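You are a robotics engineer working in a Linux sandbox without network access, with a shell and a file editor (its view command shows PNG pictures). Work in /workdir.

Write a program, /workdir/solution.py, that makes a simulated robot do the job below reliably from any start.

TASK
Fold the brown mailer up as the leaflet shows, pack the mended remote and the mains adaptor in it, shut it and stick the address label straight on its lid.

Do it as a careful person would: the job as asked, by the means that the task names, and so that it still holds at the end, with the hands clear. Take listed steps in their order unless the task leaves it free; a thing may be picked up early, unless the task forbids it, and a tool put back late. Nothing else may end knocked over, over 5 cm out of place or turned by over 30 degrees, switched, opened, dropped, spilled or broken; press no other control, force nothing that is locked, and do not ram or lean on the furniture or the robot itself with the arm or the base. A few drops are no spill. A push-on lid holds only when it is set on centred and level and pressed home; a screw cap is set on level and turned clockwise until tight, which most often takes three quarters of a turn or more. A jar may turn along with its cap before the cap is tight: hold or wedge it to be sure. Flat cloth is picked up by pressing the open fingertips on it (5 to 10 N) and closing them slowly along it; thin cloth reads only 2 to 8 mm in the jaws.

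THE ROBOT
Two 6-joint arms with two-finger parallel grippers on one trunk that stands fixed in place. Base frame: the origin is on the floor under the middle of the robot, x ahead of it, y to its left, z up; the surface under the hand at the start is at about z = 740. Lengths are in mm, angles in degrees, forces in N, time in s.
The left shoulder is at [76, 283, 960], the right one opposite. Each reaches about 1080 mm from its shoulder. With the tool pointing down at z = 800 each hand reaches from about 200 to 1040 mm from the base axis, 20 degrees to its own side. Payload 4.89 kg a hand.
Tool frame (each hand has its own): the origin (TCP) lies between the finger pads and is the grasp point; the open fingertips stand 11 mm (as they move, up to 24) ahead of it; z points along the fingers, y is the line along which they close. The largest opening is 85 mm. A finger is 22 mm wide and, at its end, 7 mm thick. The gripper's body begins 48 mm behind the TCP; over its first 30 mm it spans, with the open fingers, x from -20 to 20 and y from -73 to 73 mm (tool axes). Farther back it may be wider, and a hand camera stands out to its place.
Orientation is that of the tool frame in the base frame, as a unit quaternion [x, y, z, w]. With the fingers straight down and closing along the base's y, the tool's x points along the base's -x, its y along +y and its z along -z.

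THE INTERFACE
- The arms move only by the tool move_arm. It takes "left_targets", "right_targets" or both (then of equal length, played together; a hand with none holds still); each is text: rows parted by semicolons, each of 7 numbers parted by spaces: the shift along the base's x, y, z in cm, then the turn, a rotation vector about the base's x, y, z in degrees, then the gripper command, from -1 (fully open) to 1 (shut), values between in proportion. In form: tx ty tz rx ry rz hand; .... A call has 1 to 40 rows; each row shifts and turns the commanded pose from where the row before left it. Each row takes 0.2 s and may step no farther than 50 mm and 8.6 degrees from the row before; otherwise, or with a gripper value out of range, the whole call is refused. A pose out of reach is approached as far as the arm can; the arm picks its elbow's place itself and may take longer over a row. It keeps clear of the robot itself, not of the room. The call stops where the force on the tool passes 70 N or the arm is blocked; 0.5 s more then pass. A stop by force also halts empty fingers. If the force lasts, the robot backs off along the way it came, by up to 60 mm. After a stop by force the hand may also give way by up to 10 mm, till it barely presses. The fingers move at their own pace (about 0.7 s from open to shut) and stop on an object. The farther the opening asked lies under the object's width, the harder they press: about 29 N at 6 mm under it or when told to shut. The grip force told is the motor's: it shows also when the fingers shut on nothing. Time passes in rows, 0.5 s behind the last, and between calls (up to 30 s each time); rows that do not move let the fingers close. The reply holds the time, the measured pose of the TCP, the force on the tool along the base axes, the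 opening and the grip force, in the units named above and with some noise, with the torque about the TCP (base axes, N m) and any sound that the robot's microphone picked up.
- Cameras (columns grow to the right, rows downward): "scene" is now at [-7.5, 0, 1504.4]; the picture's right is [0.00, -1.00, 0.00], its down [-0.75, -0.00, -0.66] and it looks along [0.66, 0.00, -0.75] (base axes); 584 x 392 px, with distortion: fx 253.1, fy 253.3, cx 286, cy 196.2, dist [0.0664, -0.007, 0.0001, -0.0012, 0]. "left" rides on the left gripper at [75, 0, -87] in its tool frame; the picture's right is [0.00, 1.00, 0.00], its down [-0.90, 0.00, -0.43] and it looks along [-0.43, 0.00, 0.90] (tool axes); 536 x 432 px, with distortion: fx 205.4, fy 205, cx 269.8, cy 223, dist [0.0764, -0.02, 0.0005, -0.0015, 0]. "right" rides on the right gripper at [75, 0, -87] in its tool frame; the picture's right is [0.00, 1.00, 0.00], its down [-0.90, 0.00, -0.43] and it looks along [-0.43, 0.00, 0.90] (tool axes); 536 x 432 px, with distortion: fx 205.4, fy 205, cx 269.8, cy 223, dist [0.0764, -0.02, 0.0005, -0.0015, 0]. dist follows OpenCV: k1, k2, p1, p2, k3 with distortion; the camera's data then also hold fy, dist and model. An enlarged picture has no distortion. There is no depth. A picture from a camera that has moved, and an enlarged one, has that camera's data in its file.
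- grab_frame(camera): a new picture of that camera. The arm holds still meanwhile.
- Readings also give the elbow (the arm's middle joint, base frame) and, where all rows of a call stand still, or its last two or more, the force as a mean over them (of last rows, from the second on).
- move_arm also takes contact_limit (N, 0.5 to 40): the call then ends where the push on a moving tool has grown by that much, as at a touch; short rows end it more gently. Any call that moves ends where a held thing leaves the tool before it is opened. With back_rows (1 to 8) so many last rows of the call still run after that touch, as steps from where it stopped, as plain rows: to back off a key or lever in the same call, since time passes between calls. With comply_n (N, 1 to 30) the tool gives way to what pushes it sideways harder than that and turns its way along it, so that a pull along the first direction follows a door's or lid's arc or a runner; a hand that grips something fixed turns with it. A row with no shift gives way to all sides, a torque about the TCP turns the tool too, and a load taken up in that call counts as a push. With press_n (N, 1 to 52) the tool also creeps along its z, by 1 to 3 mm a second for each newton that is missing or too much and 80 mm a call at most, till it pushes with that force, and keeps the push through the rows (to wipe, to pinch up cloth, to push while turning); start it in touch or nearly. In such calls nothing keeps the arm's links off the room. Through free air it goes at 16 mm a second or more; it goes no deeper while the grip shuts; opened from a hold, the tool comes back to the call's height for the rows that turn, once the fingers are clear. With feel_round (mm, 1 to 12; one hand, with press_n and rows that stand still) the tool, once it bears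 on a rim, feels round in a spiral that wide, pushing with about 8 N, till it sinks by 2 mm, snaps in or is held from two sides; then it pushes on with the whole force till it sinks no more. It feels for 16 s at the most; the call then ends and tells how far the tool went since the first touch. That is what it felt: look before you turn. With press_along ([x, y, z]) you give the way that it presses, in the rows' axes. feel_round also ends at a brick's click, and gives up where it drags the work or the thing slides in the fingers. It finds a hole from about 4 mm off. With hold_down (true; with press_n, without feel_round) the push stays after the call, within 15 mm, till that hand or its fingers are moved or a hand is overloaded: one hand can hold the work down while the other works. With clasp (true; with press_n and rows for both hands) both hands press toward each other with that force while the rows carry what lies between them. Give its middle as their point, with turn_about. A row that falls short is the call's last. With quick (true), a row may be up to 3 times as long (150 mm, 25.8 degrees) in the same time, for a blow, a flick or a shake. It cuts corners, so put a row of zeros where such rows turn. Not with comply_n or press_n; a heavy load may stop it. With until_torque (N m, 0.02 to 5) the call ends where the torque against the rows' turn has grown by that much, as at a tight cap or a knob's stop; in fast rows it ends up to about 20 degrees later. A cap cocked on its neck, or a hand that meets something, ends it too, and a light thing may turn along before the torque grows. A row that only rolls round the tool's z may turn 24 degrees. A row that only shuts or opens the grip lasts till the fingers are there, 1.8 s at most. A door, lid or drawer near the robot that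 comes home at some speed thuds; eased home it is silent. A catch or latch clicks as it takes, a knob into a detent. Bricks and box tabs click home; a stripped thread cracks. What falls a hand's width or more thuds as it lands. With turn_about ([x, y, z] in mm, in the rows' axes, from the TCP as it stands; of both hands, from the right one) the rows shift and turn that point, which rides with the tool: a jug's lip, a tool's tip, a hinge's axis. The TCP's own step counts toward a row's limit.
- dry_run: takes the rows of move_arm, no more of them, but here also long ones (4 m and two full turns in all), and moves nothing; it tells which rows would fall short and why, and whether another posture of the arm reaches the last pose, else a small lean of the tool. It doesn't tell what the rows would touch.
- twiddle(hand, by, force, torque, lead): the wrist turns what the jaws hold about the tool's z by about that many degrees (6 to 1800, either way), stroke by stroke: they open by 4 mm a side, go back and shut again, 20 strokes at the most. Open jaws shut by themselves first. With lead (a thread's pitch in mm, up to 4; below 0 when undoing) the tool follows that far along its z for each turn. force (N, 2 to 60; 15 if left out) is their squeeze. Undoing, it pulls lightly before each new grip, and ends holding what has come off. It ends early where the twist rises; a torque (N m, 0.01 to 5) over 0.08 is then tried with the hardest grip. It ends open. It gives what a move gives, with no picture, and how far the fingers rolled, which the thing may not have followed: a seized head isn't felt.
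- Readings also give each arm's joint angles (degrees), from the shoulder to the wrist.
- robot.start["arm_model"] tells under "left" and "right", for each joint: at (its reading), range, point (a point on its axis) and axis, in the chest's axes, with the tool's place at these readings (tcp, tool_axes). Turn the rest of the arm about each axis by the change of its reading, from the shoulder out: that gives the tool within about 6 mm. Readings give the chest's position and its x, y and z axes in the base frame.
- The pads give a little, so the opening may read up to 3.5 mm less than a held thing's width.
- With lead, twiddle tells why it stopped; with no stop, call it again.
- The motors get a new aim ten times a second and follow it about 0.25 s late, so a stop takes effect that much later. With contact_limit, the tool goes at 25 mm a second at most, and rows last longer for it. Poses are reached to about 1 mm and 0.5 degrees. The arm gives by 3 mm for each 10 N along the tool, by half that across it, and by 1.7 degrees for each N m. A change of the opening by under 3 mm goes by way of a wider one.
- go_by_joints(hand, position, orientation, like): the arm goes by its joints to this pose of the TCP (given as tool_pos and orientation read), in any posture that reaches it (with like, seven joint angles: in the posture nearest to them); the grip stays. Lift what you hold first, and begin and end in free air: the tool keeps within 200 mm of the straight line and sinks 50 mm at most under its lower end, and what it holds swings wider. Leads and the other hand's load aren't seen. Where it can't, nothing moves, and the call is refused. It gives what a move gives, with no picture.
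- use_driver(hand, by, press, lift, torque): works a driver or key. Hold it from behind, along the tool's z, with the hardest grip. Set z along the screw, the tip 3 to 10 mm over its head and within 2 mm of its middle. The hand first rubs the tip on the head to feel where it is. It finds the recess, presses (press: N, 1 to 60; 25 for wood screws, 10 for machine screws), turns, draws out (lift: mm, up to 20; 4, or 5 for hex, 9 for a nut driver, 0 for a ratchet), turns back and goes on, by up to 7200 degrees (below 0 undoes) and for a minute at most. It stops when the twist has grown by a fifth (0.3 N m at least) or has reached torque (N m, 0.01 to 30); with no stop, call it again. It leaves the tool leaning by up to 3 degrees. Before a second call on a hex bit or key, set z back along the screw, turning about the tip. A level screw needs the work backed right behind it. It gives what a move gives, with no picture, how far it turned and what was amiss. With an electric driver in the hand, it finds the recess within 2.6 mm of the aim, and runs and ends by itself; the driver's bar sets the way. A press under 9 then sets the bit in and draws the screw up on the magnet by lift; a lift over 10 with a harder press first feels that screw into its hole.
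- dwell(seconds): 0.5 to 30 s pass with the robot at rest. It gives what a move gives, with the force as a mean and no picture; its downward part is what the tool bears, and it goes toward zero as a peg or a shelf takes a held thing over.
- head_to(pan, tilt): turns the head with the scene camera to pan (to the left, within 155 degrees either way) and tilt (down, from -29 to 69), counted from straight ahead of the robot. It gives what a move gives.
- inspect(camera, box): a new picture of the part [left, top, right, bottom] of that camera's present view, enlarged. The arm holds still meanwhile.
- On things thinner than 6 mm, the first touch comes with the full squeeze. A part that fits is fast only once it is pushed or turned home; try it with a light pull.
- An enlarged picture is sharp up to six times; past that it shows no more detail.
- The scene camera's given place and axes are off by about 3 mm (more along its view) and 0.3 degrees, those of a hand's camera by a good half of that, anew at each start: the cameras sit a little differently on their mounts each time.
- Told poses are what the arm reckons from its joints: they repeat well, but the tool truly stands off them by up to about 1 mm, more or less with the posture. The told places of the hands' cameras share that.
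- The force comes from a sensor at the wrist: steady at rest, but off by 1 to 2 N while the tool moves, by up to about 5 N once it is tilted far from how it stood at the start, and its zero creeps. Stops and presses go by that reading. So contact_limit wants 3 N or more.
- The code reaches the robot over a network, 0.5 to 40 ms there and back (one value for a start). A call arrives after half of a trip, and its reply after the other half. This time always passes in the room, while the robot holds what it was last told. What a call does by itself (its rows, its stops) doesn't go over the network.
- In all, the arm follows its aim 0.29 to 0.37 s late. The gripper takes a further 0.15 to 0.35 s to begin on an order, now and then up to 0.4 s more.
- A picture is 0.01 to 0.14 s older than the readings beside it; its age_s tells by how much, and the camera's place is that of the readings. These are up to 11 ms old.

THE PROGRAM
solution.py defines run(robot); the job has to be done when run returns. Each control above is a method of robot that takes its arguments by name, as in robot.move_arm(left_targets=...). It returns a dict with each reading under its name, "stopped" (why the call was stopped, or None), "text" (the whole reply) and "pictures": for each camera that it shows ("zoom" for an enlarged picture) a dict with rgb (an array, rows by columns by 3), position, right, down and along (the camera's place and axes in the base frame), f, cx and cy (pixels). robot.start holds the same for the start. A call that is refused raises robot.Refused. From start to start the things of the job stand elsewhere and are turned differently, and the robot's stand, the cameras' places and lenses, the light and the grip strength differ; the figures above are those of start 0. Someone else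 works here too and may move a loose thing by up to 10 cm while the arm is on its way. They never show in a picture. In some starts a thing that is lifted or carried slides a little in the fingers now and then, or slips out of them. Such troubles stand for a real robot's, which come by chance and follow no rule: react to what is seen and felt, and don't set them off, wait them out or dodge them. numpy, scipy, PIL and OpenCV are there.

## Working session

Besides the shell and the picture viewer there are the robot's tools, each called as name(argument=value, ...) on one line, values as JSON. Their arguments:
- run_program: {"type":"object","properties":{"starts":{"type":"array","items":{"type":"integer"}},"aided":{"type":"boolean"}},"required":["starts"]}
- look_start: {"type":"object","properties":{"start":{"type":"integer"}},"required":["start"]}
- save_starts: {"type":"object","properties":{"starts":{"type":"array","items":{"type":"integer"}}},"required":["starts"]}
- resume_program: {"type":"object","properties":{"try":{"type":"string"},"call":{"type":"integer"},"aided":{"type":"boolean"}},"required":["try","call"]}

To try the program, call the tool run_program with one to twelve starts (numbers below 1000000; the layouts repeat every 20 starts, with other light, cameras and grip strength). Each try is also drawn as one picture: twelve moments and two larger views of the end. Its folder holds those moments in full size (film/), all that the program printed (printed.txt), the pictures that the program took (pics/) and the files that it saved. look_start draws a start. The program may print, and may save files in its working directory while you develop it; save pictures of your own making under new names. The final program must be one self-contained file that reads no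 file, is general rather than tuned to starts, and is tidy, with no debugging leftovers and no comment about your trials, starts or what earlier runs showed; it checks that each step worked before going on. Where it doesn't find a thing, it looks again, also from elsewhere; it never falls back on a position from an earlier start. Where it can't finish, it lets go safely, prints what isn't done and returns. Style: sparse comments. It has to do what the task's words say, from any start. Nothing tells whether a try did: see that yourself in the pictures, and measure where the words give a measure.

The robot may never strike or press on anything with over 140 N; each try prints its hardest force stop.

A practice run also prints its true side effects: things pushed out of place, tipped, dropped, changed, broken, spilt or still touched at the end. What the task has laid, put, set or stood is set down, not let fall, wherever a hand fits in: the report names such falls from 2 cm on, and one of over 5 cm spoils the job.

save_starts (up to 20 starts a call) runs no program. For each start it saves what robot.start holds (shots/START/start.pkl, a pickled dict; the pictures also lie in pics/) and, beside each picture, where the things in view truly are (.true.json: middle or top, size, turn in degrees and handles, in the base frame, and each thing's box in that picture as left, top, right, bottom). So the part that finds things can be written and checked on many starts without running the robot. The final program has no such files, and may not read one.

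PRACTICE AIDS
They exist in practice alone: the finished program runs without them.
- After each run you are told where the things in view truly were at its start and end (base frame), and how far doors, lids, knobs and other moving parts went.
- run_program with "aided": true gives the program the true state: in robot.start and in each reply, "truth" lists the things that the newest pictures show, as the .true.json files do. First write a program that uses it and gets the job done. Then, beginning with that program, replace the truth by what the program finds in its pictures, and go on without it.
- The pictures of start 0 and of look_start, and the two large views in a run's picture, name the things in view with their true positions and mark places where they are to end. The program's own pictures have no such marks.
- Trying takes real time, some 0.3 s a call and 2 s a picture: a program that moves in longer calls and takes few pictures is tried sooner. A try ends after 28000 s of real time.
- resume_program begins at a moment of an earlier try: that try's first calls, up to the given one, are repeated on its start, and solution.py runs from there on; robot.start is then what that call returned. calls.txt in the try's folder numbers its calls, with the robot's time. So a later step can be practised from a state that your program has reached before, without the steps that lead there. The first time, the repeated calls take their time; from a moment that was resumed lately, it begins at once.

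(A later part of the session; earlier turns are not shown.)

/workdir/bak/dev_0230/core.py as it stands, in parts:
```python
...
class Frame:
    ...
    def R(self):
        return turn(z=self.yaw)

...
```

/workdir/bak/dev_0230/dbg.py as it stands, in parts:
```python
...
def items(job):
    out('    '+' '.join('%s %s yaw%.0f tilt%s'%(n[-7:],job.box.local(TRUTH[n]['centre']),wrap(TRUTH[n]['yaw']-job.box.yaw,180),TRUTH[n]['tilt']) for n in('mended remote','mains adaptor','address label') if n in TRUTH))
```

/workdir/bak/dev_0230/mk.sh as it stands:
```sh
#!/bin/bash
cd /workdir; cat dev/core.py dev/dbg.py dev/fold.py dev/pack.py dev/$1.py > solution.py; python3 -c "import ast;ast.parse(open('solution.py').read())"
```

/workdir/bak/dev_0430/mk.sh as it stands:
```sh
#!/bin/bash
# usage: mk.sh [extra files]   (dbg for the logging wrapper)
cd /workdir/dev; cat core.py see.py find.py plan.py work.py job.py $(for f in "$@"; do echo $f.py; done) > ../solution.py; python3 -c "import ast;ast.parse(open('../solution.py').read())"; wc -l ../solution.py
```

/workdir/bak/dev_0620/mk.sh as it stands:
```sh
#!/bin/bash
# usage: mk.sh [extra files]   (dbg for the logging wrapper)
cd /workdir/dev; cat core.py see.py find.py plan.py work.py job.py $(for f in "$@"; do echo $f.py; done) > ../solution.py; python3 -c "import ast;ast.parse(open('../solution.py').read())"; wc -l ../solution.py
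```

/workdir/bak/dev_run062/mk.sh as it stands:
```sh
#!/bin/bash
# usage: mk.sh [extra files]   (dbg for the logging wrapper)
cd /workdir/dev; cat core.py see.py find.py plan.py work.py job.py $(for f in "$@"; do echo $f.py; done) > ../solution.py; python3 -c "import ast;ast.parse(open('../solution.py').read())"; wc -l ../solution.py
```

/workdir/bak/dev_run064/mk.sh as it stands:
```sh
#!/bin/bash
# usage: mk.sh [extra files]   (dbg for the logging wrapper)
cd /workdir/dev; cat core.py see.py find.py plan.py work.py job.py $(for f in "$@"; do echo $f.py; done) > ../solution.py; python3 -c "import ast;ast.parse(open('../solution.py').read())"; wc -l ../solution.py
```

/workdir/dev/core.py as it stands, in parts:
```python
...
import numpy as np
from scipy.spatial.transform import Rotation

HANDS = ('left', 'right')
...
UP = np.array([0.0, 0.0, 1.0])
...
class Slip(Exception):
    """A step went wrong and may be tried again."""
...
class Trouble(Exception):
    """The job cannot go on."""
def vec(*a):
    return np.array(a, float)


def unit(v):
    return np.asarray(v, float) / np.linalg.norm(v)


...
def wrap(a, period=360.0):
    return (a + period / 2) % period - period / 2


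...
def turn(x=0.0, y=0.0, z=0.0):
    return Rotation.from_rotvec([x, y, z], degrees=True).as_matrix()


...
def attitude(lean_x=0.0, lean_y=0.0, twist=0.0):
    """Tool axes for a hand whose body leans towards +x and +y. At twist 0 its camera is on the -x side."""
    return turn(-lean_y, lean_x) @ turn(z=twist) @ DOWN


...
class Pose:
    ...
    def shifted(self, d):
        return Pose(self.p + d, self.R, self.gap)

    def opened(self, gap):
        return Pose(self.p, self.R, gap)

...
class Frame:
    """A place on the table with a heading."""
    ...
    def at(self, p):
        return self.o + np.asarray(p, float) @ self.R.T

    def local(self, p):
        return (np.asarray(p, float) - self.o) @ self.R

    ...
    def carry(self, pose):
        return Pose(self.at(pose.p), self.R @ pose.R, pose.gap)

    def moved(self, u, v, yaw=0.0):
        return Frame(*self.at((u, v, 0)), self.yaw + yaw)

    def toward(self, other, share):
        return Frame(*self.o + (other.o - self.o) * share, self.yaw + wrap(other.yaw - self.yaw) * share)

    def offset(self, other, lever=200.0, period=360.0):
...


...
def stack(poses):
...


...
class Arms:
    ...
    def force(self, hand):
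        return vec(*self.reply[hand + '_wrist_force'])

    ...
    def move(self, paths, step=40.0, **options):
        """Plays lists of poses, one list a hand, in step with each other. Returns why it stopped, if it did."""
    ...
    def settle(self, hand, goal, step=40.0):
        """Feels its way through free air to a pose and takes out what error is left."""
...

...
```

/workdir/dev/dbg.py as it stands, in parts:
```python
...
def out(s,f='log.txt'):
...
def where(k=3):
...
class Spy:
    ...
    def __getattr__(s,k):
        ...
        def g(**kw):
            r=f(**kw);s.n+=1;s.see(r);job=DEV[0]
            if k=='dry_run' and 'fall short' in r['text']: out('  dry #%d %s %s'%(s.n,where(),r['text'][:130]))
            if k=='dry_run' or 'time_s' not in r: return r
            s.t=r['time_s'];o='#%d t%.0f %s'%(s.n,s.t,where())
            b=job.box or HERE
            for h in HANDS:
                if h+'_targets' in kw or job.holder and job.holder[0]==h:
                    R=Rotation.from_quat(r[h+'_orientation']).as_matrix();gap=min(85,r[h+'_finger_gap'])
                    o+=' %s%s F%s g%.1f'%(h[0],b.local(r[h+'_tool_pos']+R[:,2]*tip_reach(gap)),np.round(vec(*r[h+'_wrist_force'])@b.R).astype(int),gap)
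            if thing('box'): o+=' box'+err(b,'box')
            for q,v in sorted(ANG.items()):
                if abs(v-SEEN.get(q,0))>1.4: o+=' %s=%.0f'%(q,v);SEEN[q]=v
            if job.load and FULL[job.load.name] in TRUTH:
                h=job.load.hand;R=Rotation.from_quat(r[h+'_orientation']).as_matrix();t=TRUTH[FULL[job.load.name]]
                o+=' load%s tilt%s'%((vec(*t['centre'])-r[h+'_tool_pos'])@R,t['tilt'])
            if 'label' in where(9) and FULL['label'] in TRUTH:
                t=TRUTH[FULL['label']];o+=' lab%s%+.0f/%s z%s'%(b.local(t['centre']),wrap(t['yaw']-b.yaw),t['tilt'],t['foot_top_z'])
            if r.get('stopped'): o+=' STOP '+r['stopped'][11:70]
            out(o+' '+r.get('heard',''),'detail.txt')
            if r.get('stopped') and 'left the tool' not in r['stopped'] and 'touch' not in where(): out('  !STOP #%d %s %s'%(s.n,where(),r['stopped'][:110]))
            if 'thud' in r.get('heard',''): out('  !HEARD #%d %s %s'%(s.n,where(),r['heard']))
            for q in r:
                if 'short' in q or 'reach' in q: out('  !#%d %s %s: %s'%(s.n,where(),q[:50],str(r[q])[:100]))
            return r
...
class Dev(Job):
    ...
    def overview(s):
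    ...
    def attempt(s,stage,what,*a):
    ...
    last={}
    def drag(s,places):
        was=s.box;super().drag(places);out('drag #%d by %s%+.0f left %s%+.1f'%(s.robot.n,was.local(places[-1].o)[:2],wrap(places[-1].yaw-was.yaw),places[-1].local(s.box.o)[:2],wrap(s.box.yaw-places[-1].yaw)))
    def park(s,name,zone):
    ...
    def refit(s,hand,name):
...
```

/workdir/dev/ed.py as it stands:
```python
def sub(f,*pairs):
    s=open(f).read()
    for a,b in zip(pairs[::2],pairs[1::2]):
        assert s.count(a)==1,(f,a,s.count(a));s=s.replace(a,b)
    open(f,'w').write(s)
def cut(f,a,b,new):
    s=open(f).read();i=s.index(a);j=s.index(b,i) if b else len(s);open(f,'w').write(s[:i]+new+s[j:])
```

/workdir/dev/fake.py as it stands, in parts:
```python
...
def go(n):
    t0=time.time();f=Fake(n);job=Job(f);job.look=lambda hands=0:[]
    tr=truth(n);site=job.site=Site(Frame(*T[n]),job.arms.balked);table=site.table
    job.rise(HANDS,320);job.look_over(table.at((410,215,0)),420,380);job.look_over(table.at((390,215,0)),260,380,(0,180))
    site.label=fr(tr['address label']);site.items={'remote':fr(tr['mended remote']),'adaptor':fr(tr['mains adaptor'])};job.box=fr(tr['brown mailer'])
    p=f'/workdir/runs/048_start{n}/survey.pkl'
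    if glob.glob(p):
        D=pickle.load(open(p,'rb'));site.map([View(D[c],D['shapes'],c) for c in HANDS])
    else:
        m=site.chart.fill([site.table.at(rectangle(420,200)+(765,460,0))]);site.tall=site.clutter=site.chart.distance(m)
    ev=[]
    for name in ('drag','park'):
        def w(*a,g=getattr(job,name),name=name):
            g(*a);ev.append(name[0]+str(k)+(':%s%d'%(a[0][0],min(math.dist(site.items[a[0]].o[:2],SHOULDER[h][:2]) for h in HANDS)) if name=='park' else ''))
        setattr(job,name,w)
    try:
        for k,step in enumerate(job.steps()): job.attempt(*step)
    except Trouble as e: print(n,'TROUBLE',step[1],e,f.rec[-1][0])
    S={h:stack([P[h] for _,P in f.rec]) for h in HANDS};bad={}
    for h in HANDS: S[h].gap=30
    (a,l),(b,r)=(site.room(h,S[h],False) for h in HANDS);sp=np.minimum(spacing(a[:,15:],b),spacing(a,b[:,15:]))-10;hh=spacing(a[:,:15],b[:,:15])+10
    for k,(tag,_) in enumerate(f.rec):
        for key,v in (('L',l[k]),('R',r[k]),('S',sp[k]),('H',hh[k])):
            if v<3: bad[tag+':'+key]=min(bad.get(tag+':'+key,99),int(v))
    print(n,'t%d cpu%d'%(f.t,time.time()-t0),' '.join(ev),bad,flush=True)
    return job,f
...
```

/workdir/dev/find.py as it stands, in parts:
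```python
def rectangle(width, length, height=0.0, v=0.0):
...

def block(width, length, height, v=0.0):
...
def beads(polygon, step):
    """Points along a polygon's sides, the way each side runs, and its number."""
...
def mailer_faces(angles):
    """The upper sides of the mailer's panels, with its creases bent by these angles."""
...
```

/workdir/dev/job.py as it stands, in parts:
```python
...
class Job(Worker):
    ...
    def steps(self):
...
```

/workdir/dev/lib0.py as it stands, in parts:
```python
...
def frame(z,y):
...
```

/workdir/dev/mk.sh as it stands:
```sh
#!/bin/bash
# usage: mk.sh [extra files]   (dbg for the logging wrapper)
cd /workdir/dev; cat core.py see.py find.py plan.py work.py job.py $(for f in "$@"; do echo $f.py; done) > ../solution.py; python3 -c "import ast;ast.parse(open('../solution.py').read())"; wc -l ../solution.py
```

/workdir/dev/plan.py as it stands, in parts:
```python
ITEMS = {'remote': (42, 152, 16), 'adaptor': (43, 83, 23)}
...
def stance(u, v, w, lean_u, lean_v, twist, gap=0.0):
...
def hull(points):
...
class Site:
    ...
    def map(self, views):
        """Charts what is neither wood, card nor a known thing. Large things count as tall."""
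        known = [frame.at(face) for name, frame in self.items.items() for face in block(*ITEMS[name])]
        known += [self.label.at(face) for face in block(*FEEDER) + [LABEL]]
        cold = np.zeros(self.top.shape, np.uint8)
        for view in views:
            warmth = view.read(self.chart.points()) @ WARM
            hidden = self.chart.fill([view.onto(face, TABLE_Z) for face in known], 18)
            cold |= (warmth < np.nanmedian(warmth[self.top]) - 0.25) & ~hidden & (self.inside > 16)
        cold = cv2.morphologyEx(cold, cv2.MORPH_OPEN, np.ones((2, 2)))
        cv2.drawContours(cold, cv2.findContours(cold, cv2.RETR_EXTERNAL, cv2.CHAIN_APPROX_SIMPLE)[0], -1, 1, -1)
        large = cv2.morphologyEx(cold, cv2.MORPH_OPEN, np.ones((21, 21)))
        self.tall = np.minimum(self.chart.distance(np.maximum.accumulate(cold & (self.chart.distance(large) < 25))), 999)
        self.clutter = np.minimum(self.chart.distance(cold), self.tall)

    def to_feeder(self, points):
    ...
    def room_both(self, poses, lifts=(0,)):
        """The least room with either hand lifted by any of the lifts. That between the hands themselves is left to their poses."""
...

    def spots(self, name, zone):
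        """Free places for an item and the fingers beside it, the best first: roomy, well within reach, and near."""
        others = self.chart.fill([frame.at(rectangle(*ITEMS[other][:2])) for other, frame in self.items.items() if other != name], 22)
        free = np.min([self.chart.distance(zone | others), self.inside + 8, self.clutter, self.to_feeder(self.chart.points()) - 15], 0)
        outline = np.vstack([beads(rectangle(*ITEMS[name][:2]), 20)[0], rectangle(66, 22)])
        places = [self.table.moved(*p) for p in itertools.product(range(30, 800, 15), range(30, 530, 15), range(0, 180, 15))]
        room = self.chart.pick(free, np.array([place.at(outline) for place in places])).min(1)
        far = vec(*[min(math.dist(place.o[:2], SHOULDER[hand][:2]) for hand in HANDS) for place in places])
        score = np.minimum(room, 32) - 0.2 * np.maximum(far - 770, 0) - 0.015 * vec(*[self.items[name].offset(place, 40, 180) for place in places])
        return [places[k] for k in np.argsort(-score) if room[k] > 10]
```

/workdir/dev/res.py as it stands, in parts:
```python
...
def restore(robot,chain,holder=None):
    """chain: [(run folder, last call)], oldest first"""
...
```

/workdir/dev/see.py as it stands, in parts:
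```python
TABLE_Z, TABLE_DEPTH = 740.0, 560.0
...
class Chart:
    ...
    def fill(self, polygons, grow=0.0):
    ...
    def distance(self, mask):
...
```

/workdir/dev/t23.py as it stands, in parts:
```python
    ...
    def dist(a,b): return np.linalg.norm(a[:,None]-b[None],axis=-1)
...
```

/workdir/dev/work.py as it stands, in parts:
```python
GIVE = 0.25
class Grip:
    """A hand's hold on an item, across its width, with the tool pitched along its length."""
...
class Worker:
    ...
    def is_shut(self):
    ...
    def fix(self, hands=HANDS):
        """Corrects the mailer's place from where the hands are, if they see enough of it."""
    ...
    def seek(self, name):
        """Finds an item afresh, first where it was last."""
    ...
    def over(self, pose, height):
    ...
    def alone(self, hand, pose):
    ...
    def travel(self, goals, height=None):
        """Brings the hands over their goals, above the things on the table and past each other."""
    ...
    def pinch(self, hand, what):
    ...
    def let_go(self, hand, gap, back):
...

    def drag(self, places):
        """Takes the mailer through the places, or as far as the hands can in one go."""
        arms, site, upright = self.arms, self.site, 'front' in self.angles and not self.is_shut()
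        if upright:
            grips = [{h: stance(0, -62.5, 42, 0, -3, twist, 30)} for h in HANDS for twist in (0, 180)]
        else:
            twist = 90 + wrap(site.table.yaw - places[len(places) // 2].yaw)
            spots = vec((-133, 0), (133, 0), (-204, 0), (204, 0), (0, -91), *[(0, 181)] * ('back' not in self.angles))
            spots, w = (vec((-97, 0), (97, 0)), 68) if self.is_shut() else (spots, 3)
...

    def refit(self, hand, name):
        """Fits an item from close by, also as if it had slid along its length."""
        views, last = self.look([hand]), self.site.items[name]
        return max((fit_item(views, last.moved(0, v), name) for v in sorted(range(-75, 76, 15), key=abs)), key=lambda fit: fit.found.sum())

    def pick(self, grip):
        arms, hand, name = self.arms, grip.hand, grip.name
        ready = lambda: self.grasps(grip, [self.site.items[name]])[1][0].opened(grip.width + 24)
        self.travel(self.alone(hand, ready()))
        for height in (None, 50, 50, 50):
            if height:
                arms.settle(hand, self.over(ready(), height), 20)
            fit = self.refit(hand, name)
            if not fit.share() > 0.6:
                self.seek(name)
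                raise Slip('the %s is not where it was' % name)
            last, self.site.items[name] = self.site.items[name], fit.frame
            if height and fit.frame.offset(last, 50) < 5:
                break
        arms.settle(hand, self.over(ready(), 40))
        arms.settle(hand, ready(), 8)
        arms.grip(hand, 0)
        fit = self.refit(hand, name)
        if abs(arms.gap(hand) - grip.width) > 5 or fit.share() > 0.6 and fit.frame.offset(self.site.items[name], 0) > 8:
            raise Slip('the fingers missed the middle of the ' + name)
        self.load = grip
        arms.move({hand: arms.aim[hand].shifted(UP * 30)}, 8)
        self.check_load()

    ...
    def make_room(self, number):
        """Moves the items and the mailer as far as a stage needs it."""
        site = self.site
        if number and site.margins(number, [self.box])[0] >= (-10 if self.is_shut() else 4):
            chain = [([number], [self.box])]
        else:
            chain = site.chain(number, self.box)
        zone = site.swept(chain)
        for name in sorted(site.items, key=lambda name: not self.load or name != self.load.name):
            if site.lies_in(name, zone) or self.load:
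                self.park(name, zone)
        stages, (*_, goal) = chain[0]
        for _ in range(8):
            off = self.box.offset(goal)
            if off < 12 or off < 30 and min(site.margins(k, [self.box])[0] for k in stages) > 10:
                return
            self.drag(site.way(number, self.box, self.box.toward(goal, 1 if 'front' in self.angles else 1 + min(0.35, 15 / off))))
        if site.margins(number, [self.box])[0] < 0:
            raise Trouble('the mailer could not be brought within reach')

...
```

View /workdir/runs/071_start43/pics/779_right.png

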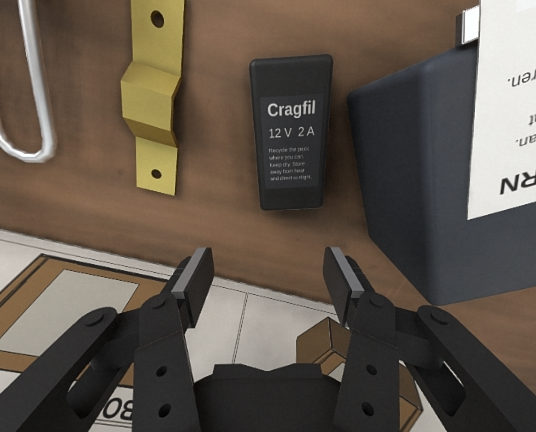

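```bash
cd /workdir/dev; python3 - <<'E'
from ed import *
sub('core.py',"from scipy.spatial.transform import Rotation","from scipy.spatial import KDTree\nfrom scipy.spatial.transform import Rotation")
cut('work.py',"    def drag(self, places):","    def refit(self, hand, name):",'''    def reach(self, grip, places, pressed):
        """Through how many of the places the hands can take the mailer in this grip, and how well."""
        site, poses = self.site, {h: stack([place.carry(pose) for place in places]) for h, pose in grip.items()}
        rooms = [site.room(h, pose)[1] for h, pose in poses.items()]
        if pressed:
            rooms += [site.chart.pick(site.inside, pose.p + 24 * pose.R[..., 2]) - 8 for pose in poses.values()] + [site.room_both(poses, (0, 80)) + 4]
        room = np.minimum.accumulate(np.min(rooms, 0))
        stroke = min(math.dist(pose.p[0], pose.p[-1]) for pose in poses.values()) * pressed
        return int((room > 3).sum()), room[room > 3].min(initial=25) + stroke / 4

    def tow(self, places):
        """Leads the mailer through the places by a raised panel, if there is one within reach."""
        arms, handles = self.arms, [(0, -62.5, 42, 0, -3, 0)] * ('front' in self.angles and not self.is_shut())
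        handles += [(87 * s, 185, 22, 0, 0, 90) for s in (-1, 1) if 'back' not in self.angles and self.angles.get(('wing', s), 0) > 75]
        grips = [{h: stance(*handle, twist + half, 30)} for *handle, twist in handles for half in (0, 180) for h in HANDS]
        grip = max(grips, key=lambda grip: self.reach(grip, places, False), default=None)
        places = places[1:self.reach(grip, places, False)[0]] if grip else []
        if not places:
            return False
        (hand, pose), = grip.items()
        self.travel(self.alone(hand, self.box.carry(pose)))
        self.fix([hand])
        arms.settle(hand, self.box.carry(pose), 10)
        self.pinch(hand, 'card')
        arms.move({hand: [place.carry(pose).opened(0) for place in places]}, 8)
        self.box = places[-1]
        self.let_go(hand, 24, 45)
        return True

    def slide(self, places):
        """Slides the mailer under two fingertips. The one that moves less presses less, or it would brake the turn."""
        arms, twist = self.arms, 90 + wrap(self.site.table.yaw - places[len(places) // 2].yaw)
        spots = vec((-133, 0), (133, 0), (-204, 0), (204, 0), (0, -91), *[(0, 181)] * ('back' not in self.angles))
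        spots, w, most = (vec((-97, 0), (97, 0)), 68, 14) if self.is_shut() else (spots, 3, 30)
        grips = [{'left': stance(*a, w, *unit(a - b) * lean, twist), 'right': stance(*b, w, *unit(b - a) * lean, twist)}
                 for a, b in itertools.permutations(spots, 2) if np.linalg.norm(a - b) > 190 for lean in (0, 15)]
        grip = max(grips, key=lambda grip: self.reach(grip, places[:10], True))
        places = places[1:self.reach(grip, places[:10], True)[0]]
        if not places or 'front' in self.angles and not self.is_shut():
            raise Trouble('the mailer is out of reach')
        self.travel({h: self.box.carry(pose) for h, pose in grip.items()})
        self.fix()
        for h, pose in grip.items():
            arms.settle(h, self.box.carry(pose).shifted(UP * 8), 10)
        stroke = {h: math.dist(self.box.carry(pose).p, places[-1].carry(pose).p) + 1 for h, pose in grip.items()}
        wanted = {h: arms.force(h)[2] + 6 + (most - 6) * stroke[h] / max(stroke.values()) for h in grip}
        sink = {h: 0.0 for h in grip}
        for place in [self.box] * 3 + places:
            arms.move({h: place.carry(pose).shifted(-UP * sink[h]) for h, pose in grip.items()}, 8)
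            sink = {h: sink[h] + (wanted[h] - arms.force(h)[2]) * GIVE for h in grip}
        self.box = self.box.toward(places[-1], 0.78)
        arms.move({h: arms.aim[h].shifted(UP * (sink[h] + 5)) for h in grip}, 6)

    def drag(self, number, goal):
        if not self.tow(self.site.way(number, self.box, goal)):
            self.slide(self.site.way(number, self.box, self.box.toward(goal, 1 + min(0.25, 15 / self.box.offset(goal)))))
        self.overview()

    def room_beside(self, hand, pose, name):
        """The room that a hand has at an item, with the raised card and the other item counted in."""
        faces = [self.box.at(face) for face in mailer_faces(self.angles)]
        faces += [place.at(block(*ITEMS[other])[-1]) for other, place in self.site.items.items() if other != name]
        points = np.vstack([beads(face, 12)[0] for face in faces])
        shape, room = self.site.room(hand, pose.opened(pose.gap + 8))
        gaps = KDTree(points[points[:, 2] > TABLE_Z + 8]).query(shape[..., :15, :3])[0] - shape[..., :15, 3]
        return np.minimum(room, gaps.min(-1))

    def grasps(self, grip, places, lift=150):
        """For each place, the room at the better way round to grasp an item there, and that grasp."""
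        ways = [[place.carry(grip.pose(attitude(0, 0, twist))) for place in places] for twist in (90, 270)]
        rooms = np.array([np.min([self.room_beside(grip.hand, stack(way).shifted(UP * up), grip.name) for up in (0, lift)], 0) for way in ways])
        return rooms.max(0), [ways[k][i] for i, k in enumerate(rooms.argmax(0))]

    def grips(self, name):
        """The ways in which an item can be taken where it lies."""
        if self.load:
            return [self.load]
        grips = [Grip(hand, name, pitch) for pitch in (0, 18, -18) for hand in HANDS]
        rooms = [self.grasps(grip, [self.site.items[name]])[0][0] for grip in grips]
        if max(rooms) < 0:
            self.nudge(name)
        if max(rooms) < -25:
            raise Trouble('the %s is out of reach' % name)
        return [grip for grip, room in zip(grips, rooms) if room > min(0, max(rooms) - 1)]

    def nudge(self, name):
        """Pushes an item that the fingers cannot get round to where they can, if there is a way."""
        arms, site, place, (width, length, _) = self.arms, self.site, self.site.items[name], ITEMS[name]
        free, options = site.free(name, site.chart.fill([self.box.at(hull(mailer_faces(self.angles)))])), []
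        for yaw, far in itertools.product((0, 90, 180, 270), range(40, 201, 20)):
            way, half = place.moved(0, 0, yaw), (width if yaw % 180 else length) / 2
            goal = Frame(*way.at((0, far, 0)), place.yaw)
            at_goal = min(max(self.grasps(Grip(h, name, 0), [goal])[0][0] for h in HANDS), site.chart.pick(free, goal.at(rectangle(width, length))).min() - 5)
            for hand, twist, lean in itertools.product(HANDS, (0, 180), (0, -15, 15)):
                path = [way.pose((0, v - half - 7, w), attitude(lean, 0, twist)) for v, w in ((-12, 90), (-12, 6), (far / 2, 6), (far, 6), (far - 12, 6))]
                room = min(self.room_beside(hand, stack(path), name).min() + 5, at_goal)
                options += [(min(room, 15) - far / 50, hand, path, goal)] * (room > 0)
        if options:
            _, hand, path, goal = max(options, key=lambda option: option[0])
            self.travel(self.alone(hand, path[0]))
            arms.settle(hand, self.over(path[1], 35))
            arms.settle(hand, path[1], 8)
            arms.move({hand: path[2:]}, 8, contact_limit=6)
            site.items[name] = goal
            self.seek(name)
            raise Slip('the %s had to be pushed clear first' % name)

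''')
sub('work.py',"""            last, self.site.items[name] = self.site.items[name], fit.frame
""","""            last, self.site.items[name] = self.site.items[name], fit.frame
            before, now = self.grasps(grip, [last, fit.frame])[0]
            if now < min(0, before - 5):
                raise Slip('the %s has moved' % name)
""",
"""            self.drag(site.way(number, self.box, self.box.toward(goal, 1 if 'front' in self.angles else 1 + min(0.35, 15 / off))))
""","""            self.drag(number, goal)
""",
"raise Trouble('the mailer could not be brought within reach')","raise Slip('the mailer is not yet within reach')")
sub('plan.py',"""    def spots(self, name, zone):
        \"\"\"Free places for an item and the fingers beside it, the best first: roomy, well within reach, and near.\"\"\"
        others = self.chart.fill([frame.at(rectangle(*ITEMS[other][:2])) for other, frame in self.items.items() if other != name], 22)
        free = np.min([self.chart.distance(zone | others), self.inside + 8, self.clutter, self.to_feeder(self.chart.points()) - 15], 0)
""","""    def free(self, name, zone):
        \"\"\"A chart of the room that an item has on the table, outside the zone.\"\"\"
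        others = self.chart.fill([frame.at(rectangle(*ITEMS[other][:2])) for other, frame in self.items.items() if other != name], 22)
        return np.min([self.chart.distance(zone | others), self.inside + 8, self.clutter, self.to_feeder(self.chart.points()) - 15], 0)

    def spots(self, name, zone):
        \"\"\"Free places for an item and the fingers beside it, the best first: roomy, well within reach, and near.\"\"\"
""","room = self.chart.pick(free, np","room = self.chart.pick(self.free(name, zone), np")
sub('dbg.py',"""    def drag(s,places):
        was=s.box;super().drag(places);out('drag #%d by %s%+.0f left %s%+.1f'%(s.robot.n,was.local(places[-1].o)[:2],wrap(places[-1].yaw-was.yaw),places[-1].local(s.box.o)[:2],wrap(s.box.yaw-places[-1].yaw)))""",
"""    def tow(s,places):
        s.towed=super().tow(places);return s.towed
    def drag(s,k,goal):
        was=s.box;super().drag(k,goal);out('%s #%d by %s%+.0f left %s%+.1f'%('tow' if s.towed else 'slide',s.robot.n,was.local(goal.o)[:2],wrap(goal.yaw-was.yaw),goal.local(s.box.o)[:2],wrap(s.box.yaw-goal.yaw)))""",
"out('  dry #%d %s %s'%(s.n,where(),r['text'][:130]))","out('  dry #%d %s %s'%(s.n,where(),re.sub(r'(, \\d+)+','',r['text'])[:110]))")
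sub('fake.py',"for name in ('drag','park'):","for name in ('tow','slide','park'):","g(*a);ev.append(","r=g(*a);r is False or ev.append(","        setattr(job,name,w)","            return r\n        setattr(job,name,w)")
E
(python3 fake.py 3 9 0 5 & python3 fake.py 12 13 6 1; wait) 2>&1 | cut -c1-250; grep -n "class Chart" -A32 see.py
```

```text
3 t1327 cpu70 p0:r330 p0:a621 s0 s0 t3 t5 t7 {}
12 t1299 cpu73 p0:r311 p0:a414 s0 t3 t5 t7 {}
9 t1311 cpu63 p0:r309 p0:a381 s0 t3 t5 t7 {}
13 t1292 cpu72 p0:r421 p0:a334 s0 t3 t6 t7 {}
0 t1223 cpu45 p0:r577 p0:a747 s0 t7 {}
6 t1220 cpu50 p0:r578 p0:a741 s0 {'rise:L': -16}
5 t1290 cpu59 p0:r524 p0:a332 s0 s0 t5 t7 {}
1 t1324 cpu46 p0:r550 p0:a293 s0 s0 s0 t6 t7 {}
57:class Chart:
58-    """A grid of square cells on the table."""
59-
60-    def __init__(self, frame, low, high, cell):
61-        self.frame, self.low, self.cell = frame, vec(*low), cell
62-        self.u, self.v = np.meshgrid(np.arange(low[0], high[0], cell), np.arange(low[1], high[1], cell))
63-
64-    def points(self, height=0.0):
65-        return self.frame.at(np.dstack([self.u, self.v, self.u * 0 + height]))
66-
67-    def cells(self, points):
68-        return (self.frame.local(points)[..., :2] - self.low) / self.cell
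69-
70-    def fill(self, polygons, grow=0.0):
71-        mask = np.zeros(self.u.shape, np.uint8)
72-        for polygon in polygons:
73-            cv2.fillPoly(mask, [np.round(self.cells(polygon) * 16).astype(np.int32)], 1, shift=4)
74-        return self.distance(mask) <= grow if grow else mask > 0
75-
76-    def distance(self, mask):
77-        return cv2.distanceTransform((mask == 0).astype(np.uint8), cv2.DIST_L2, 5) * self.cell
78-
79-    def pick(self, grid, points):
80-        at = np.round(self.cells(points)).astype(int)
81-        return grid[np.clip(at[..., 1], 0, grid.shape[0] - 1), np.clip(at[..., 0], 0, grid.shape[1] - 1)]
82-
83-
84-def find_table(views):
85-    """The table's front left corner, from the corner that its warm wood makes with the cold wall behind it."""
86-    chart = Chart(Frame(550, 0, TABLE_Z, 0), (-900, -900), (900, 900), 4.0)
87-    warmth = [view.read(chart.points()) @ WARM for view in views]
88-    middle = (chart.u.shape[0] - 1) / 2
89-
```

```bash
cd /workdir/dev; cat > x.py <<'E'

def test(robot):
    job=restore(robot,[('071_start43',724)]);job.packed={'remote':29.7}
    job.attempt(*job.steps()[8])
E
./mk.sh dbg res x
```

```text
1820 ../solution.py
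```

resume_program(try="071_start43", call=724, aided=true)

```text
start 43: the program ran to its end; ended at 1203 s after 0 calls; force stops 0; side effects: none; picture: runs/074_start43/film.png
truly, at the start (base frame, mm): brown mailer middle [406.0, -357.0, 741.0], turned -128.0 degrees; mended remote middle [281.0, -109.0, 748.0], turned 95.0 degrees; brown mailer inside top [409.0, -359.0, 743.0], turned -128.0 degrees; mains adaptor middle [654.0, -196.0, 751.0], turned 176.0 degrees; address label middle [394.0, -762.0, 815.0], turned -55.0 degrees; brown mailer right back ear middle [402.0, -510.0, 741.0], turned to 0.0 degrees (shut 90.0, open 0.0); brown mailer left inner wall middle [531.0, -195.0, 741.0], turned to 0.0 degrees (shut 90.0, open 0.0); brown mailer right lid wing middle [481.0, -558.0, 741.0], turned to 0.0 degrees (shut 90.0, open 0.0); brown mailer left front ear middle [410.0, -204.0, 741.0], turned to -0.0 degrees (shut 90.0, open 0.0); label feeder middle [425.0, -741.0, 777.0], turned -55.0 degrees; brown mailer left wall top middle [509.0, -223.0, 741.0], turned to 0.0 degrees (shut 90.0, open 0.0); brown mailer left outer wall middle [487.0, -251.0, 741.0], turned to -0.0 degrees (shut 90.0, open 0.0); brown mailer right wall top middle [303.0, -491.0, 741.0], turned to 0.0 degrees (shut 90.0, open 0.0); brown mailer right outer wall middle [325.0, -463.0, 741.0], turned to -0.0 degrees (shut 90.0, open 0.0); brown mailer right inner wall middle [281.0, -519.0, 741.0], turned to 0.0 degrees (shut 90.0, open 0.0); brown mailer back wall middle [479.0, -413.0, 741.0], turned to -0.0 degrees (shut 90.0, open 0.0)
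truly, at the end (base frame, mm): brown mailer middle [431.0, -228.0, 741.0], turned -150.0 degrees; mended remote middle [447.0, -253.0, 751.0], turned -60.0 degrees; brown mailer inside top [433.0, -232.0, 743.0], turned -150.0 degrees; mains adaptor middle [452.0, -845.0, 751.0], turned 108.0 degrees; address label middle [394.0, -762.0, 815.0], turned -55.0 degrees; mast strap middle [455.0, -930.0, 747.0], turned 0.0 degrees; leaflet middle [658.0, -848.0, 882.0], turned -93.0 degrees; label feeder middle [425.0, -741.0, 777.0], turned -55.0 degrees; folded dipole middle [385.0, -995.0, 758.0], turned -90.0 degrees; mast saddle middle [305.0, -930.0, 748.0], turned 0.0 degrees; flat reflector middle [385.0, -1055.0, 750.0], turned -90.0 degrees; dipole lid middle [510.0, -1205.0, 752.0], turned -80.0 degrees; wing nut middle [270.0, -1135.0, 751.0], turned 0.0 degrees; wing nut middle [270.0, -1200.0, 751.0], turned -20.0 degrees
truly, parts that move: brown mailer right back ear turns from 90 (shut) to 0 (open) degrees: 0 at the start, -62.3 to 150.3 on the way, 89.5 at the end; brown mailer left inner wall turns from 90 (shut) to 0 (open) degrees: 0 at the start, 0 to 109.8 on the way, 94.4 at the end; brown mailer right lid wing turns from 90 (shut) to 0 (open) degrees: 0 at the start, 0 to 161.4 on the way, 90 at the end; brown mailer left front ear turns from 90 (shut) to 0 (open) degrees: -0 at the start, -22.3 to 149.7 on the way, 89.5 at the end; brown mailer left wall top turns from 90 (shut) to 0 (open) degrees: 0 at the start, -0.6 to 93.1 on the way, 84.9 at the end; brown mailer left outer wall turns from 90 (shut) to 0 (open) degrees: -0 at the start, -0.2 to 89.9 on the way, 89.6 at the end; brown mailer right wall top turns from 90 (shut) to 0 (open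) degrees: 0 at the start, 0 to 91.1 on the way, 86.2 at the end; brown mailer right outer wall turns from 90 (shut) to 0 (open) degrees: -0 at the start, -0 to 90.3 on the way, 89.5 at the end
solution.py:367: RuntimeWarning: overflow encountered in multiply
  return cv2.distanceTransform((mask == 0).astype(np.uint8), cv2.DIST_L2, 5) * self.cell
```

```bash
cd /workdir; cut -c1-200 runs/074_start43/log.txt; grep -E 'nudge' runs/074_start43/detail.txt | cut -c1-200
```

```text
Traceback (most recent call last):
 File "solution.py", line 1815, in run
 try: test(robot)
 ~~~~^^^^^^^
 File "solution.py", line 1820, in test
 job.attempt(*job.steps()[8])
 ~~~~~~~~~~~^^^^^^^^^^^^^^^^^
 File "solution.py", line 1760, in attempt
 super().attempt(stage,what,*a)
 ~~~~~~~~~~~~~~~^^^^^^^^^^^^^^^
 File "solution.py", line 1663, in attempt
 return step(*args)
 File "solution.py", line 1483, in pack
 grip = max(self.grips(name), key=merit)
 ~~~~~~~~~~^^^^^^
 File "solution.py", line 1093, in grips
 self.nudge(name)
 ~~~~~~~~~~^^^^^^
 File "solution.py", line 1109, in nudge
 options += [(min(room, 15) - far / 50, hand, path, goal)] * (room > 0)
 ~~~~~~~~~~~~~~~~~~~~~~~~~~~~~~~~~~~~~~~~~~~~~~~^~~~~~~~~~~~
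TypeError: can't multiply sequence by non-int of type 'numpy.bool'

 self.nudge(name)
 File "solution.py", line 1109, in nudge
```

```bash
cd /workdir/dev; python3 - <<'E'
from ed import *
sub('work.py',"                options += [(min(room, 15) - far / 50, hand, path, goal)] * (room > 0)\n","                if room > 0:\n                    options.append((min(room, 15) - far / 50, hand, path, goal))\n")
sub('see.py',"return cv2.distanceTransform((mask == 0).astype(np.uint8), cv2.DIST_L2, 5) * self.cell","return np.minimum(cv2.distanceTransform((mask == 0).astype(np.uint8), cv2.DIST_L2, 5), 999) * self.cell")
sub('plan.py',"np.minimum(self.chart.distance(np.maximum.accumulate(cold & (self.chart.distance(large) < 25))), 999)","self.chart.distance(np.maximum.accumulate(cold & (self.chart.distance(large) < 25)))")
E
grep -n '\] \* (' *.py | grep -E '^(core|see|find|plan|work|job)' | cut -c1-190; ./mk.sh dbg res x; ls -la --time-style=full-iso ../runs/074_start43 ../runs/073_start49 | head -24
```

```text
core.py:262:                self.balked[h] += [balls(h, self.pose(h))[0][WRIST, :3]] * (h + ' hand' in stopped)
core2.py:238:        give = 0.15 * (along + now.R[:, 2] * (now.R[:, 2] @ along))
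find.py:56:        normals = along[:, ::-1] * (1, -1) / np.sqrt(dot(along, along) + 1e-9)
find.py:72:    profile = view.sample(at[:, None] + normals[:, None] * (step[:, None] * ticks)[..., None]) @ feature
find.py:76:    top = np.argmax(fall[:, 1:-1] * (1 - 0.4 * (ticks[4:-4] / 8) ** 2), 1) + 1
work.py:38:        pairs = [{h: self.lookout(h, middle.moved(SIDE[h] * (apart / 2 + wide), 0), height, twist) for h, twist in zip(HANDS, twists)}
work.py:167:        routes = [{h: path + [goals[h]] * (path[-1] is not goals[h]) for h, path in route.items()} for route in routes]
work.py:235:        arms, handles = self.arms, [(0, -62.5, 42, 0, -3, 0)] * ('front' in self.angles and not self.is_shut())
work.py:255:        spots = vec((-133, 0), (133, 0), (-204, 0), (204, 0), (0, -91), *[(0, 181)] * ('back' not in self.angles))
1821 ../solution.py
../runs/073_start49:
total 1492
drwxr-xr-x   4 agent agent    4096 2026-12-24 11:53:10.206326568 +0000 .
drwxr-xr-x 148 agent agent    4096 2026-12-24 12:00:39.280759494 +0000 ..
-rw-r--r--   1 agent agent    3569 1970-01-01 00:00:00.000000000 +0000 calls.txt
-rw-r--r--   1 agent agent   13405 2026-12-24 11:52:44.262028954 +0000 detail.txt
drwxr-xr-x   2 agent agent    4096 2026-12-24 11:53:10.186326569 +0000 film
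-rw-r--r--   1 agent agent 1390630 1970-01-01 00:00:00.000000000 +0000 film.png
-rw-r--r--   1 agent agent    1472 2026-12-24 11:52:44.258198349 +0000 log.txt
drwxr-xr-x   2 agent agent    4096 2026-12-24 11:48:44.953150545 +0000 pics
-rw-r--r--   1 agent agent       0 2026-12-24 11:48:44.020256465 +0000 printed.txt
-rw-r--r--   1 agent agent   93327 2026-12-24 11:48:43.528740745 +0000 solution.py

../runs/074_start43:
total 1472
drwxr-xr-x   4 agent agent    4096 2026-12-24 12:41:42.336648881 +0000 .
drwxr-xr-x 148 agent agent    4096 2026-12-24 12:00:39.280759494 +0000 ..
-rw-r--r--   1 agent agent   15058 1970-01-01 00:00:00.000000000 +0000 calls.txt
-rw-r--r--   1 agent agent     796 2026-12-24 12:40:47.592814686 +0000 detail.txt
drwxr-xr-x   2 agent agent    4096 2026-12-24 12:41:42.324648882 +0000 film
-rw-r--r--   1 agent agent 1361570 1970-01-01 00:00:00.000000000 +0000 film.png
-rw-r--r--   1 agent agent     793 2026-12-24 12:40:47.592742771 +0000 log.txt
drwxr-xr-x   2 agent agent    4096 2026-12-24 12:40:46.914647280 +0000 pics
-rw-r--r--   1 agent agent     155 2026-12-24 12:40:47.544651342 +0000 printed.txt
```

resume_program(try="071_start43", call=724, aided=true)

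```text
start 43: the program ran to its end; ended at 1296 s after 61 calls; force stops 0; side effects: none; picture: runs/075_start43/film.png
truly, at the start (base frame, mm): brown mailer middle [406.0, -357.0, 741.0], turned -128.0 degrees; mended remote middle [281.0, -109.0, 748.0], turned 95.0 degrees; brown mailer inside top [409.0, -359.0, 743.0], turned -128.0 degrees; mains adaptor middle [654.0, -196.0, 751.0], turned 176.0 degrees; address label middle [394.0, -762.0, 815.0], turned -55.0 degrees; brown mailer right back ear middle [402.0, -510.0, 741.0], turned to 0.0 degrees (shut 90.0, open 0.0); brown mailer left inner wall middle [531.0, -195.0, 741.0], turned to 0.0 degrees (shut 90.0, open 0.0); brown mailer right lid wing middle [481.0, -558.0, 741.0], turned to 0.0 degrees (shut 90.0, open 0.0); brown mailer left front ear middle [410.0, -204.0, 741.0], turned to -0.0 degrees (shut 90.0, open 0.0); label feeder middle [425.0, -741.0, 777.0], turned -55.0 degrees; brown mailer left wall top middle [509.0, -223.0, 741.0], turned to 0.0 degrees (shut 90.0, open 0.0); brown mailer left outer wall middle [487.0, -251.0, 741.0], turned to -0.0 degrees (shut 90.0, open 0.0); brown mailer right wall top middle [303.0, -491.0, 741.0], turned to 0.0 degrees (shut 90.0, open 0.0); brown mailer right outer wall middle [325.0, -463.0, 741.0], turned to -0.0 degrees (shut 90.0, open 0.0); brown mailer right inner wall middle [281.0, -519.0, 741.0], turned to 0.0 degrees (shut 90.0, open 0.0); brown mailer back wall middle [479.0, -413.0, 741.0], turned to -0.0 degrees (shut 90.0, open 0.0)
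truly, at the end (base frame, mm): brown mailer middle [431.0, -228.0, 741.0], turned -150.0 degrees; mended remote middle [447.0, -253.0, 751.0], turned -60.0 degrees; brown mailer inside top [433.0, -232.0, 743.0], turned -150.0 degrees; mains adaptor middle [423.0, -213.0, 754.0], turned -59.0 degrees; address label middle [394.0, -762.0, 815.0], turned -55.0 degrees; brown mailer tuck flap middle [523.0, -386.0, 873.0], turned to 52.1 degrees (shut 90.0, open 0.0); brown mailer right lid wing middle [410.0, -370.0, 849.0], turned to 90.0 degrees (shut 90.0, open 0.0); brown mailer lid middle [491.0, -331.0, 826.0], turned to -65.0 degrees (shut 90.0, open 0.0); brown mailer left lid wing middle [563.0, -281.0, 849.0], turned to 94.0 degrees (shut 90.0, open 0.0); brown mailer left wall top middle [516.0, -179.0, 807.0], turned to 84.9 degrees (shut 90.0, open 0.0); brown mailer left front ear middle [498.0, -149.0, 774.0], turned to 89.5 degrees (shut 90.0, open 0.0); brown mailer front wall middle [400.0, -176.0, 774.0], turned to 86.1 degrees (shut 90.0, open 0.0); brown mailer left inner wall middle [512.0, -181.0, 775.0], turned to 94.4 degrees (shut 90.0, open 0.0); brown mailer left outer wall middle [519.0, -178.0, 774.0], turned to 89.6 degrees (shut 90.0, open 0.0); brown mailer right wall top middle [347.0, -278.0, 807.0], turned to 86.2 degrees (shut 90.0, open 0.0); brown mailer left back ear middle [534.0, -210.0, 775.0], turned to 89.5 degrees (shut 90.0, open 0.0)
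truly, parts that move: brown mailer right back ear turns from 90 (shut) to 0 (open) degrees: 0 at the start, 0 to 89.5 on the way, 89.5 at the end; brown mailer left inner wall turns from 90 (shut) to 0 (open) degrees: 0 at the start, 0 to 94.4 on the way, 94.4 at the end; brown mailer right lid wing turns from 90 (shut) to 0 (open) degrees: 0 at the start, 0 to 90 on the way, 90 at the end; brown mailer left front ear turns from 90 (shut) to 0 (open) degrees: -0 at the start, -0 to 89.5 on the way, 89.5 at the end; brown mailer left wall top turns from 90 (shut) to 0 (open) degrees: 0 at the start, 0 to 84.9 on the way, 84.9 at the end; brown mailer left outer wall turns from 90 (shut) to 0 (open) degrees: -0 at the start, -0 to 89.6 on the way, 89.6 at the end; brown mailer right wall top turns from 90 (shut) to 0 (open) degrees: 0 at the start, 0 to 86.2 on the way, 86.2 at the end; brown mailer right outer wall turns from 90 (shut) to 0 (open) degrees: -0 at the start, -0 to 89.5 on the way, 89.5 at the end
```

```bash
cd /workdir; cut -c1-200 runs/075_start43/log.txt; grep -E 'nudge' runs/075_start43/detail.txt | cut -c1-200
```

```text
 JUMP #730 grips/nudge/see mains adaptor [452.0, -845.0, 751.0]->[273.0, -891.0, 751.0] yaw 108.0->95.0
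 dry #732 seek/travel/can left hand would fall short: row 20 (row 20: the arm would meet the other arm; short by 6.0 mm and 0.0 degrees;
 dry #733 seek/travel/can left hand would fall short: row 20 (row 20: the arm would meet the other arm; short by 6.0 mm and 0.0 degrees;
 dry #734 seek/travel/can left hand would fall short: row 30 (row 30: the arm would meet the other arm; short by 39.0 mm and 1.0 degrees
 dry #735 seek/travel/can left hand would fall short: row 21 (row 21: the arm would meet the other arm; short by 6.0 mm and 0.0 degrees;
 dry #736 seek/travel/can left hand would fall short: row 33 (row 33: the arm would meet the other arm; short by 16.0 mm and 1.0 degrees
 dry #737 seek/travel/can left hand would fall short: row 24 (row 24: the arm would meet the other arm; short by 5.0 mm and 0.0 degrees;
 dry #738 seek/travel/can left hand would fall short: row 30 (row 30: the arm would meet the other arm; short by 39.0 mm and 1.0 degrees
 dry #739 seek/travel/can left hand would fall short: row 21 (row 21: the arm would meet the other arm; short by 6.0 mm and 0.0 degrees;
 dry #740 seek/travel/can left hand would fall short: row 33 (row 33: the arm would meet the other arm; short by 16.0 mm and 1.0 degrees
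 dry #741 seek/travel/can left hand would fall short: row 24 (row 24: the arm would meet the other arm; short by 5.0 mm and 0.0 degrees;
 dry #742 seek/travel/can left hand would fall short: row 30 (row 30: the arm would meet the other arm; short by 15.0 mm and 0.0 degrees
 dry #743 seek/travel/can left hand would fall short: row 22 (row 22: the arm would meet the other arm; short by 22.0 mm and 1.0 degrees
 dry #744 seek/travel/can left hand would fall short: row 34 (row 34: the arm would meet the other arm; short by 32.0 mm and 1.0 degrees
 dry #745 seek/travel/can left hand would fall short: row 25 (row 25: the arm would meet the other arm; short by 22.0 mm and 1.0 degrees
 !#746 nudge/seek/travel left hand out of reach, approached as far as the a: row 20 (row 20: the arm would meet the other arm; short by 6.0 mm and 0.0 degrees)
PRINT #746 Trying again to pack the adaptor: an arm could not get there.
 dry #747 overview/travel/can right hand would fall short: row 1 (row 1: the arm would meet the other arm; short by 32.0 mm and 0.0 degrees;
 dry #748 overview/travel/can right hand would fall short: row 1 (row 1: the arm would meet the other arm; short by 32.0 mm and 0.0 degrees;
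 recover adaptor [11.6 4.5]-13.0 nan/0
 refit #757 adaptor g67 [1. 1.1]-0.2 0.87/108
 refit #761 adaptor g67 [0.7 -0.4]+0.1 0.97/65
 refit #767 adaptor g43 [1.5 -1.7]-0.6 0.68/37
== pack the adaptor #785 t1296 RbE=90 LiW=94 RLidw=90 LfE=90 LWt=85 LoW=90 RWt=86 RoW=90 RiW=93 bW=85 fW=86 LbE=90 RfE=90 Lid=-65 LLidw=94 T=52
 r[-1.4 29.7 11.]+90/0 a[-0.6 -17. 14.]+91/0 l[299. 444. 75.]+95/0
#725 t1209 nudge/travel/rise r[233.3 574.1 189.4] F[0 1 -2] g67.2 box[0. 0.]+0.0 LLidw=94 LWt=85 LbE=90 LfE=90 LiW=94 Lid=-65 LoW=90 RLidw=90 RWt=86 RbE=90 RfE=90 RiW=93 RoW=90 T=52 bW=85 fW=86 
#727 t1212 grips/nudge/travel l[-331. -557.2 319.9] F[0 0 -1] g0.0 r[231.4 557.2 190.2] F[1 2 -1] g0.0 box[0. 0.]+0.0 
#728 t1219 grips/nudge/settle r[231.2 557.8 35.3] F[0 0 -1] g0.0 box[0. 0.]+0.0 
#729 t1221 grips/nudge/settle r[231.2 557.5 6.3] F[0 0 -2] g0.0 box[0. 0.]+0.0 
** JUMP #730 grips/nudge/see mains adaptor [452.0, -845.0, 751.0]->[273.0, -891.0, 751.0] yaw 108.0->95.0
#730 t1230 pack/grips/nudge r[406.9 519.5 6.4] F[0 1 -2] g0.0 box[0. 0.]+0.0 
#746 t1237 nudge/seek/travel l[205.4 38.5 291.1] F[1 -1 0] g0.0 r[567.5 696.8 311.6] F[1 1 -2] g0.0 box[0. 0.]+0.0 
** !#746 nudge/seek/travel left hand out of reach, approached as far as the a: row 20 (row 20: the arm would meet the other arm; short by 6.0 mm and 0.0 degrees)
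```

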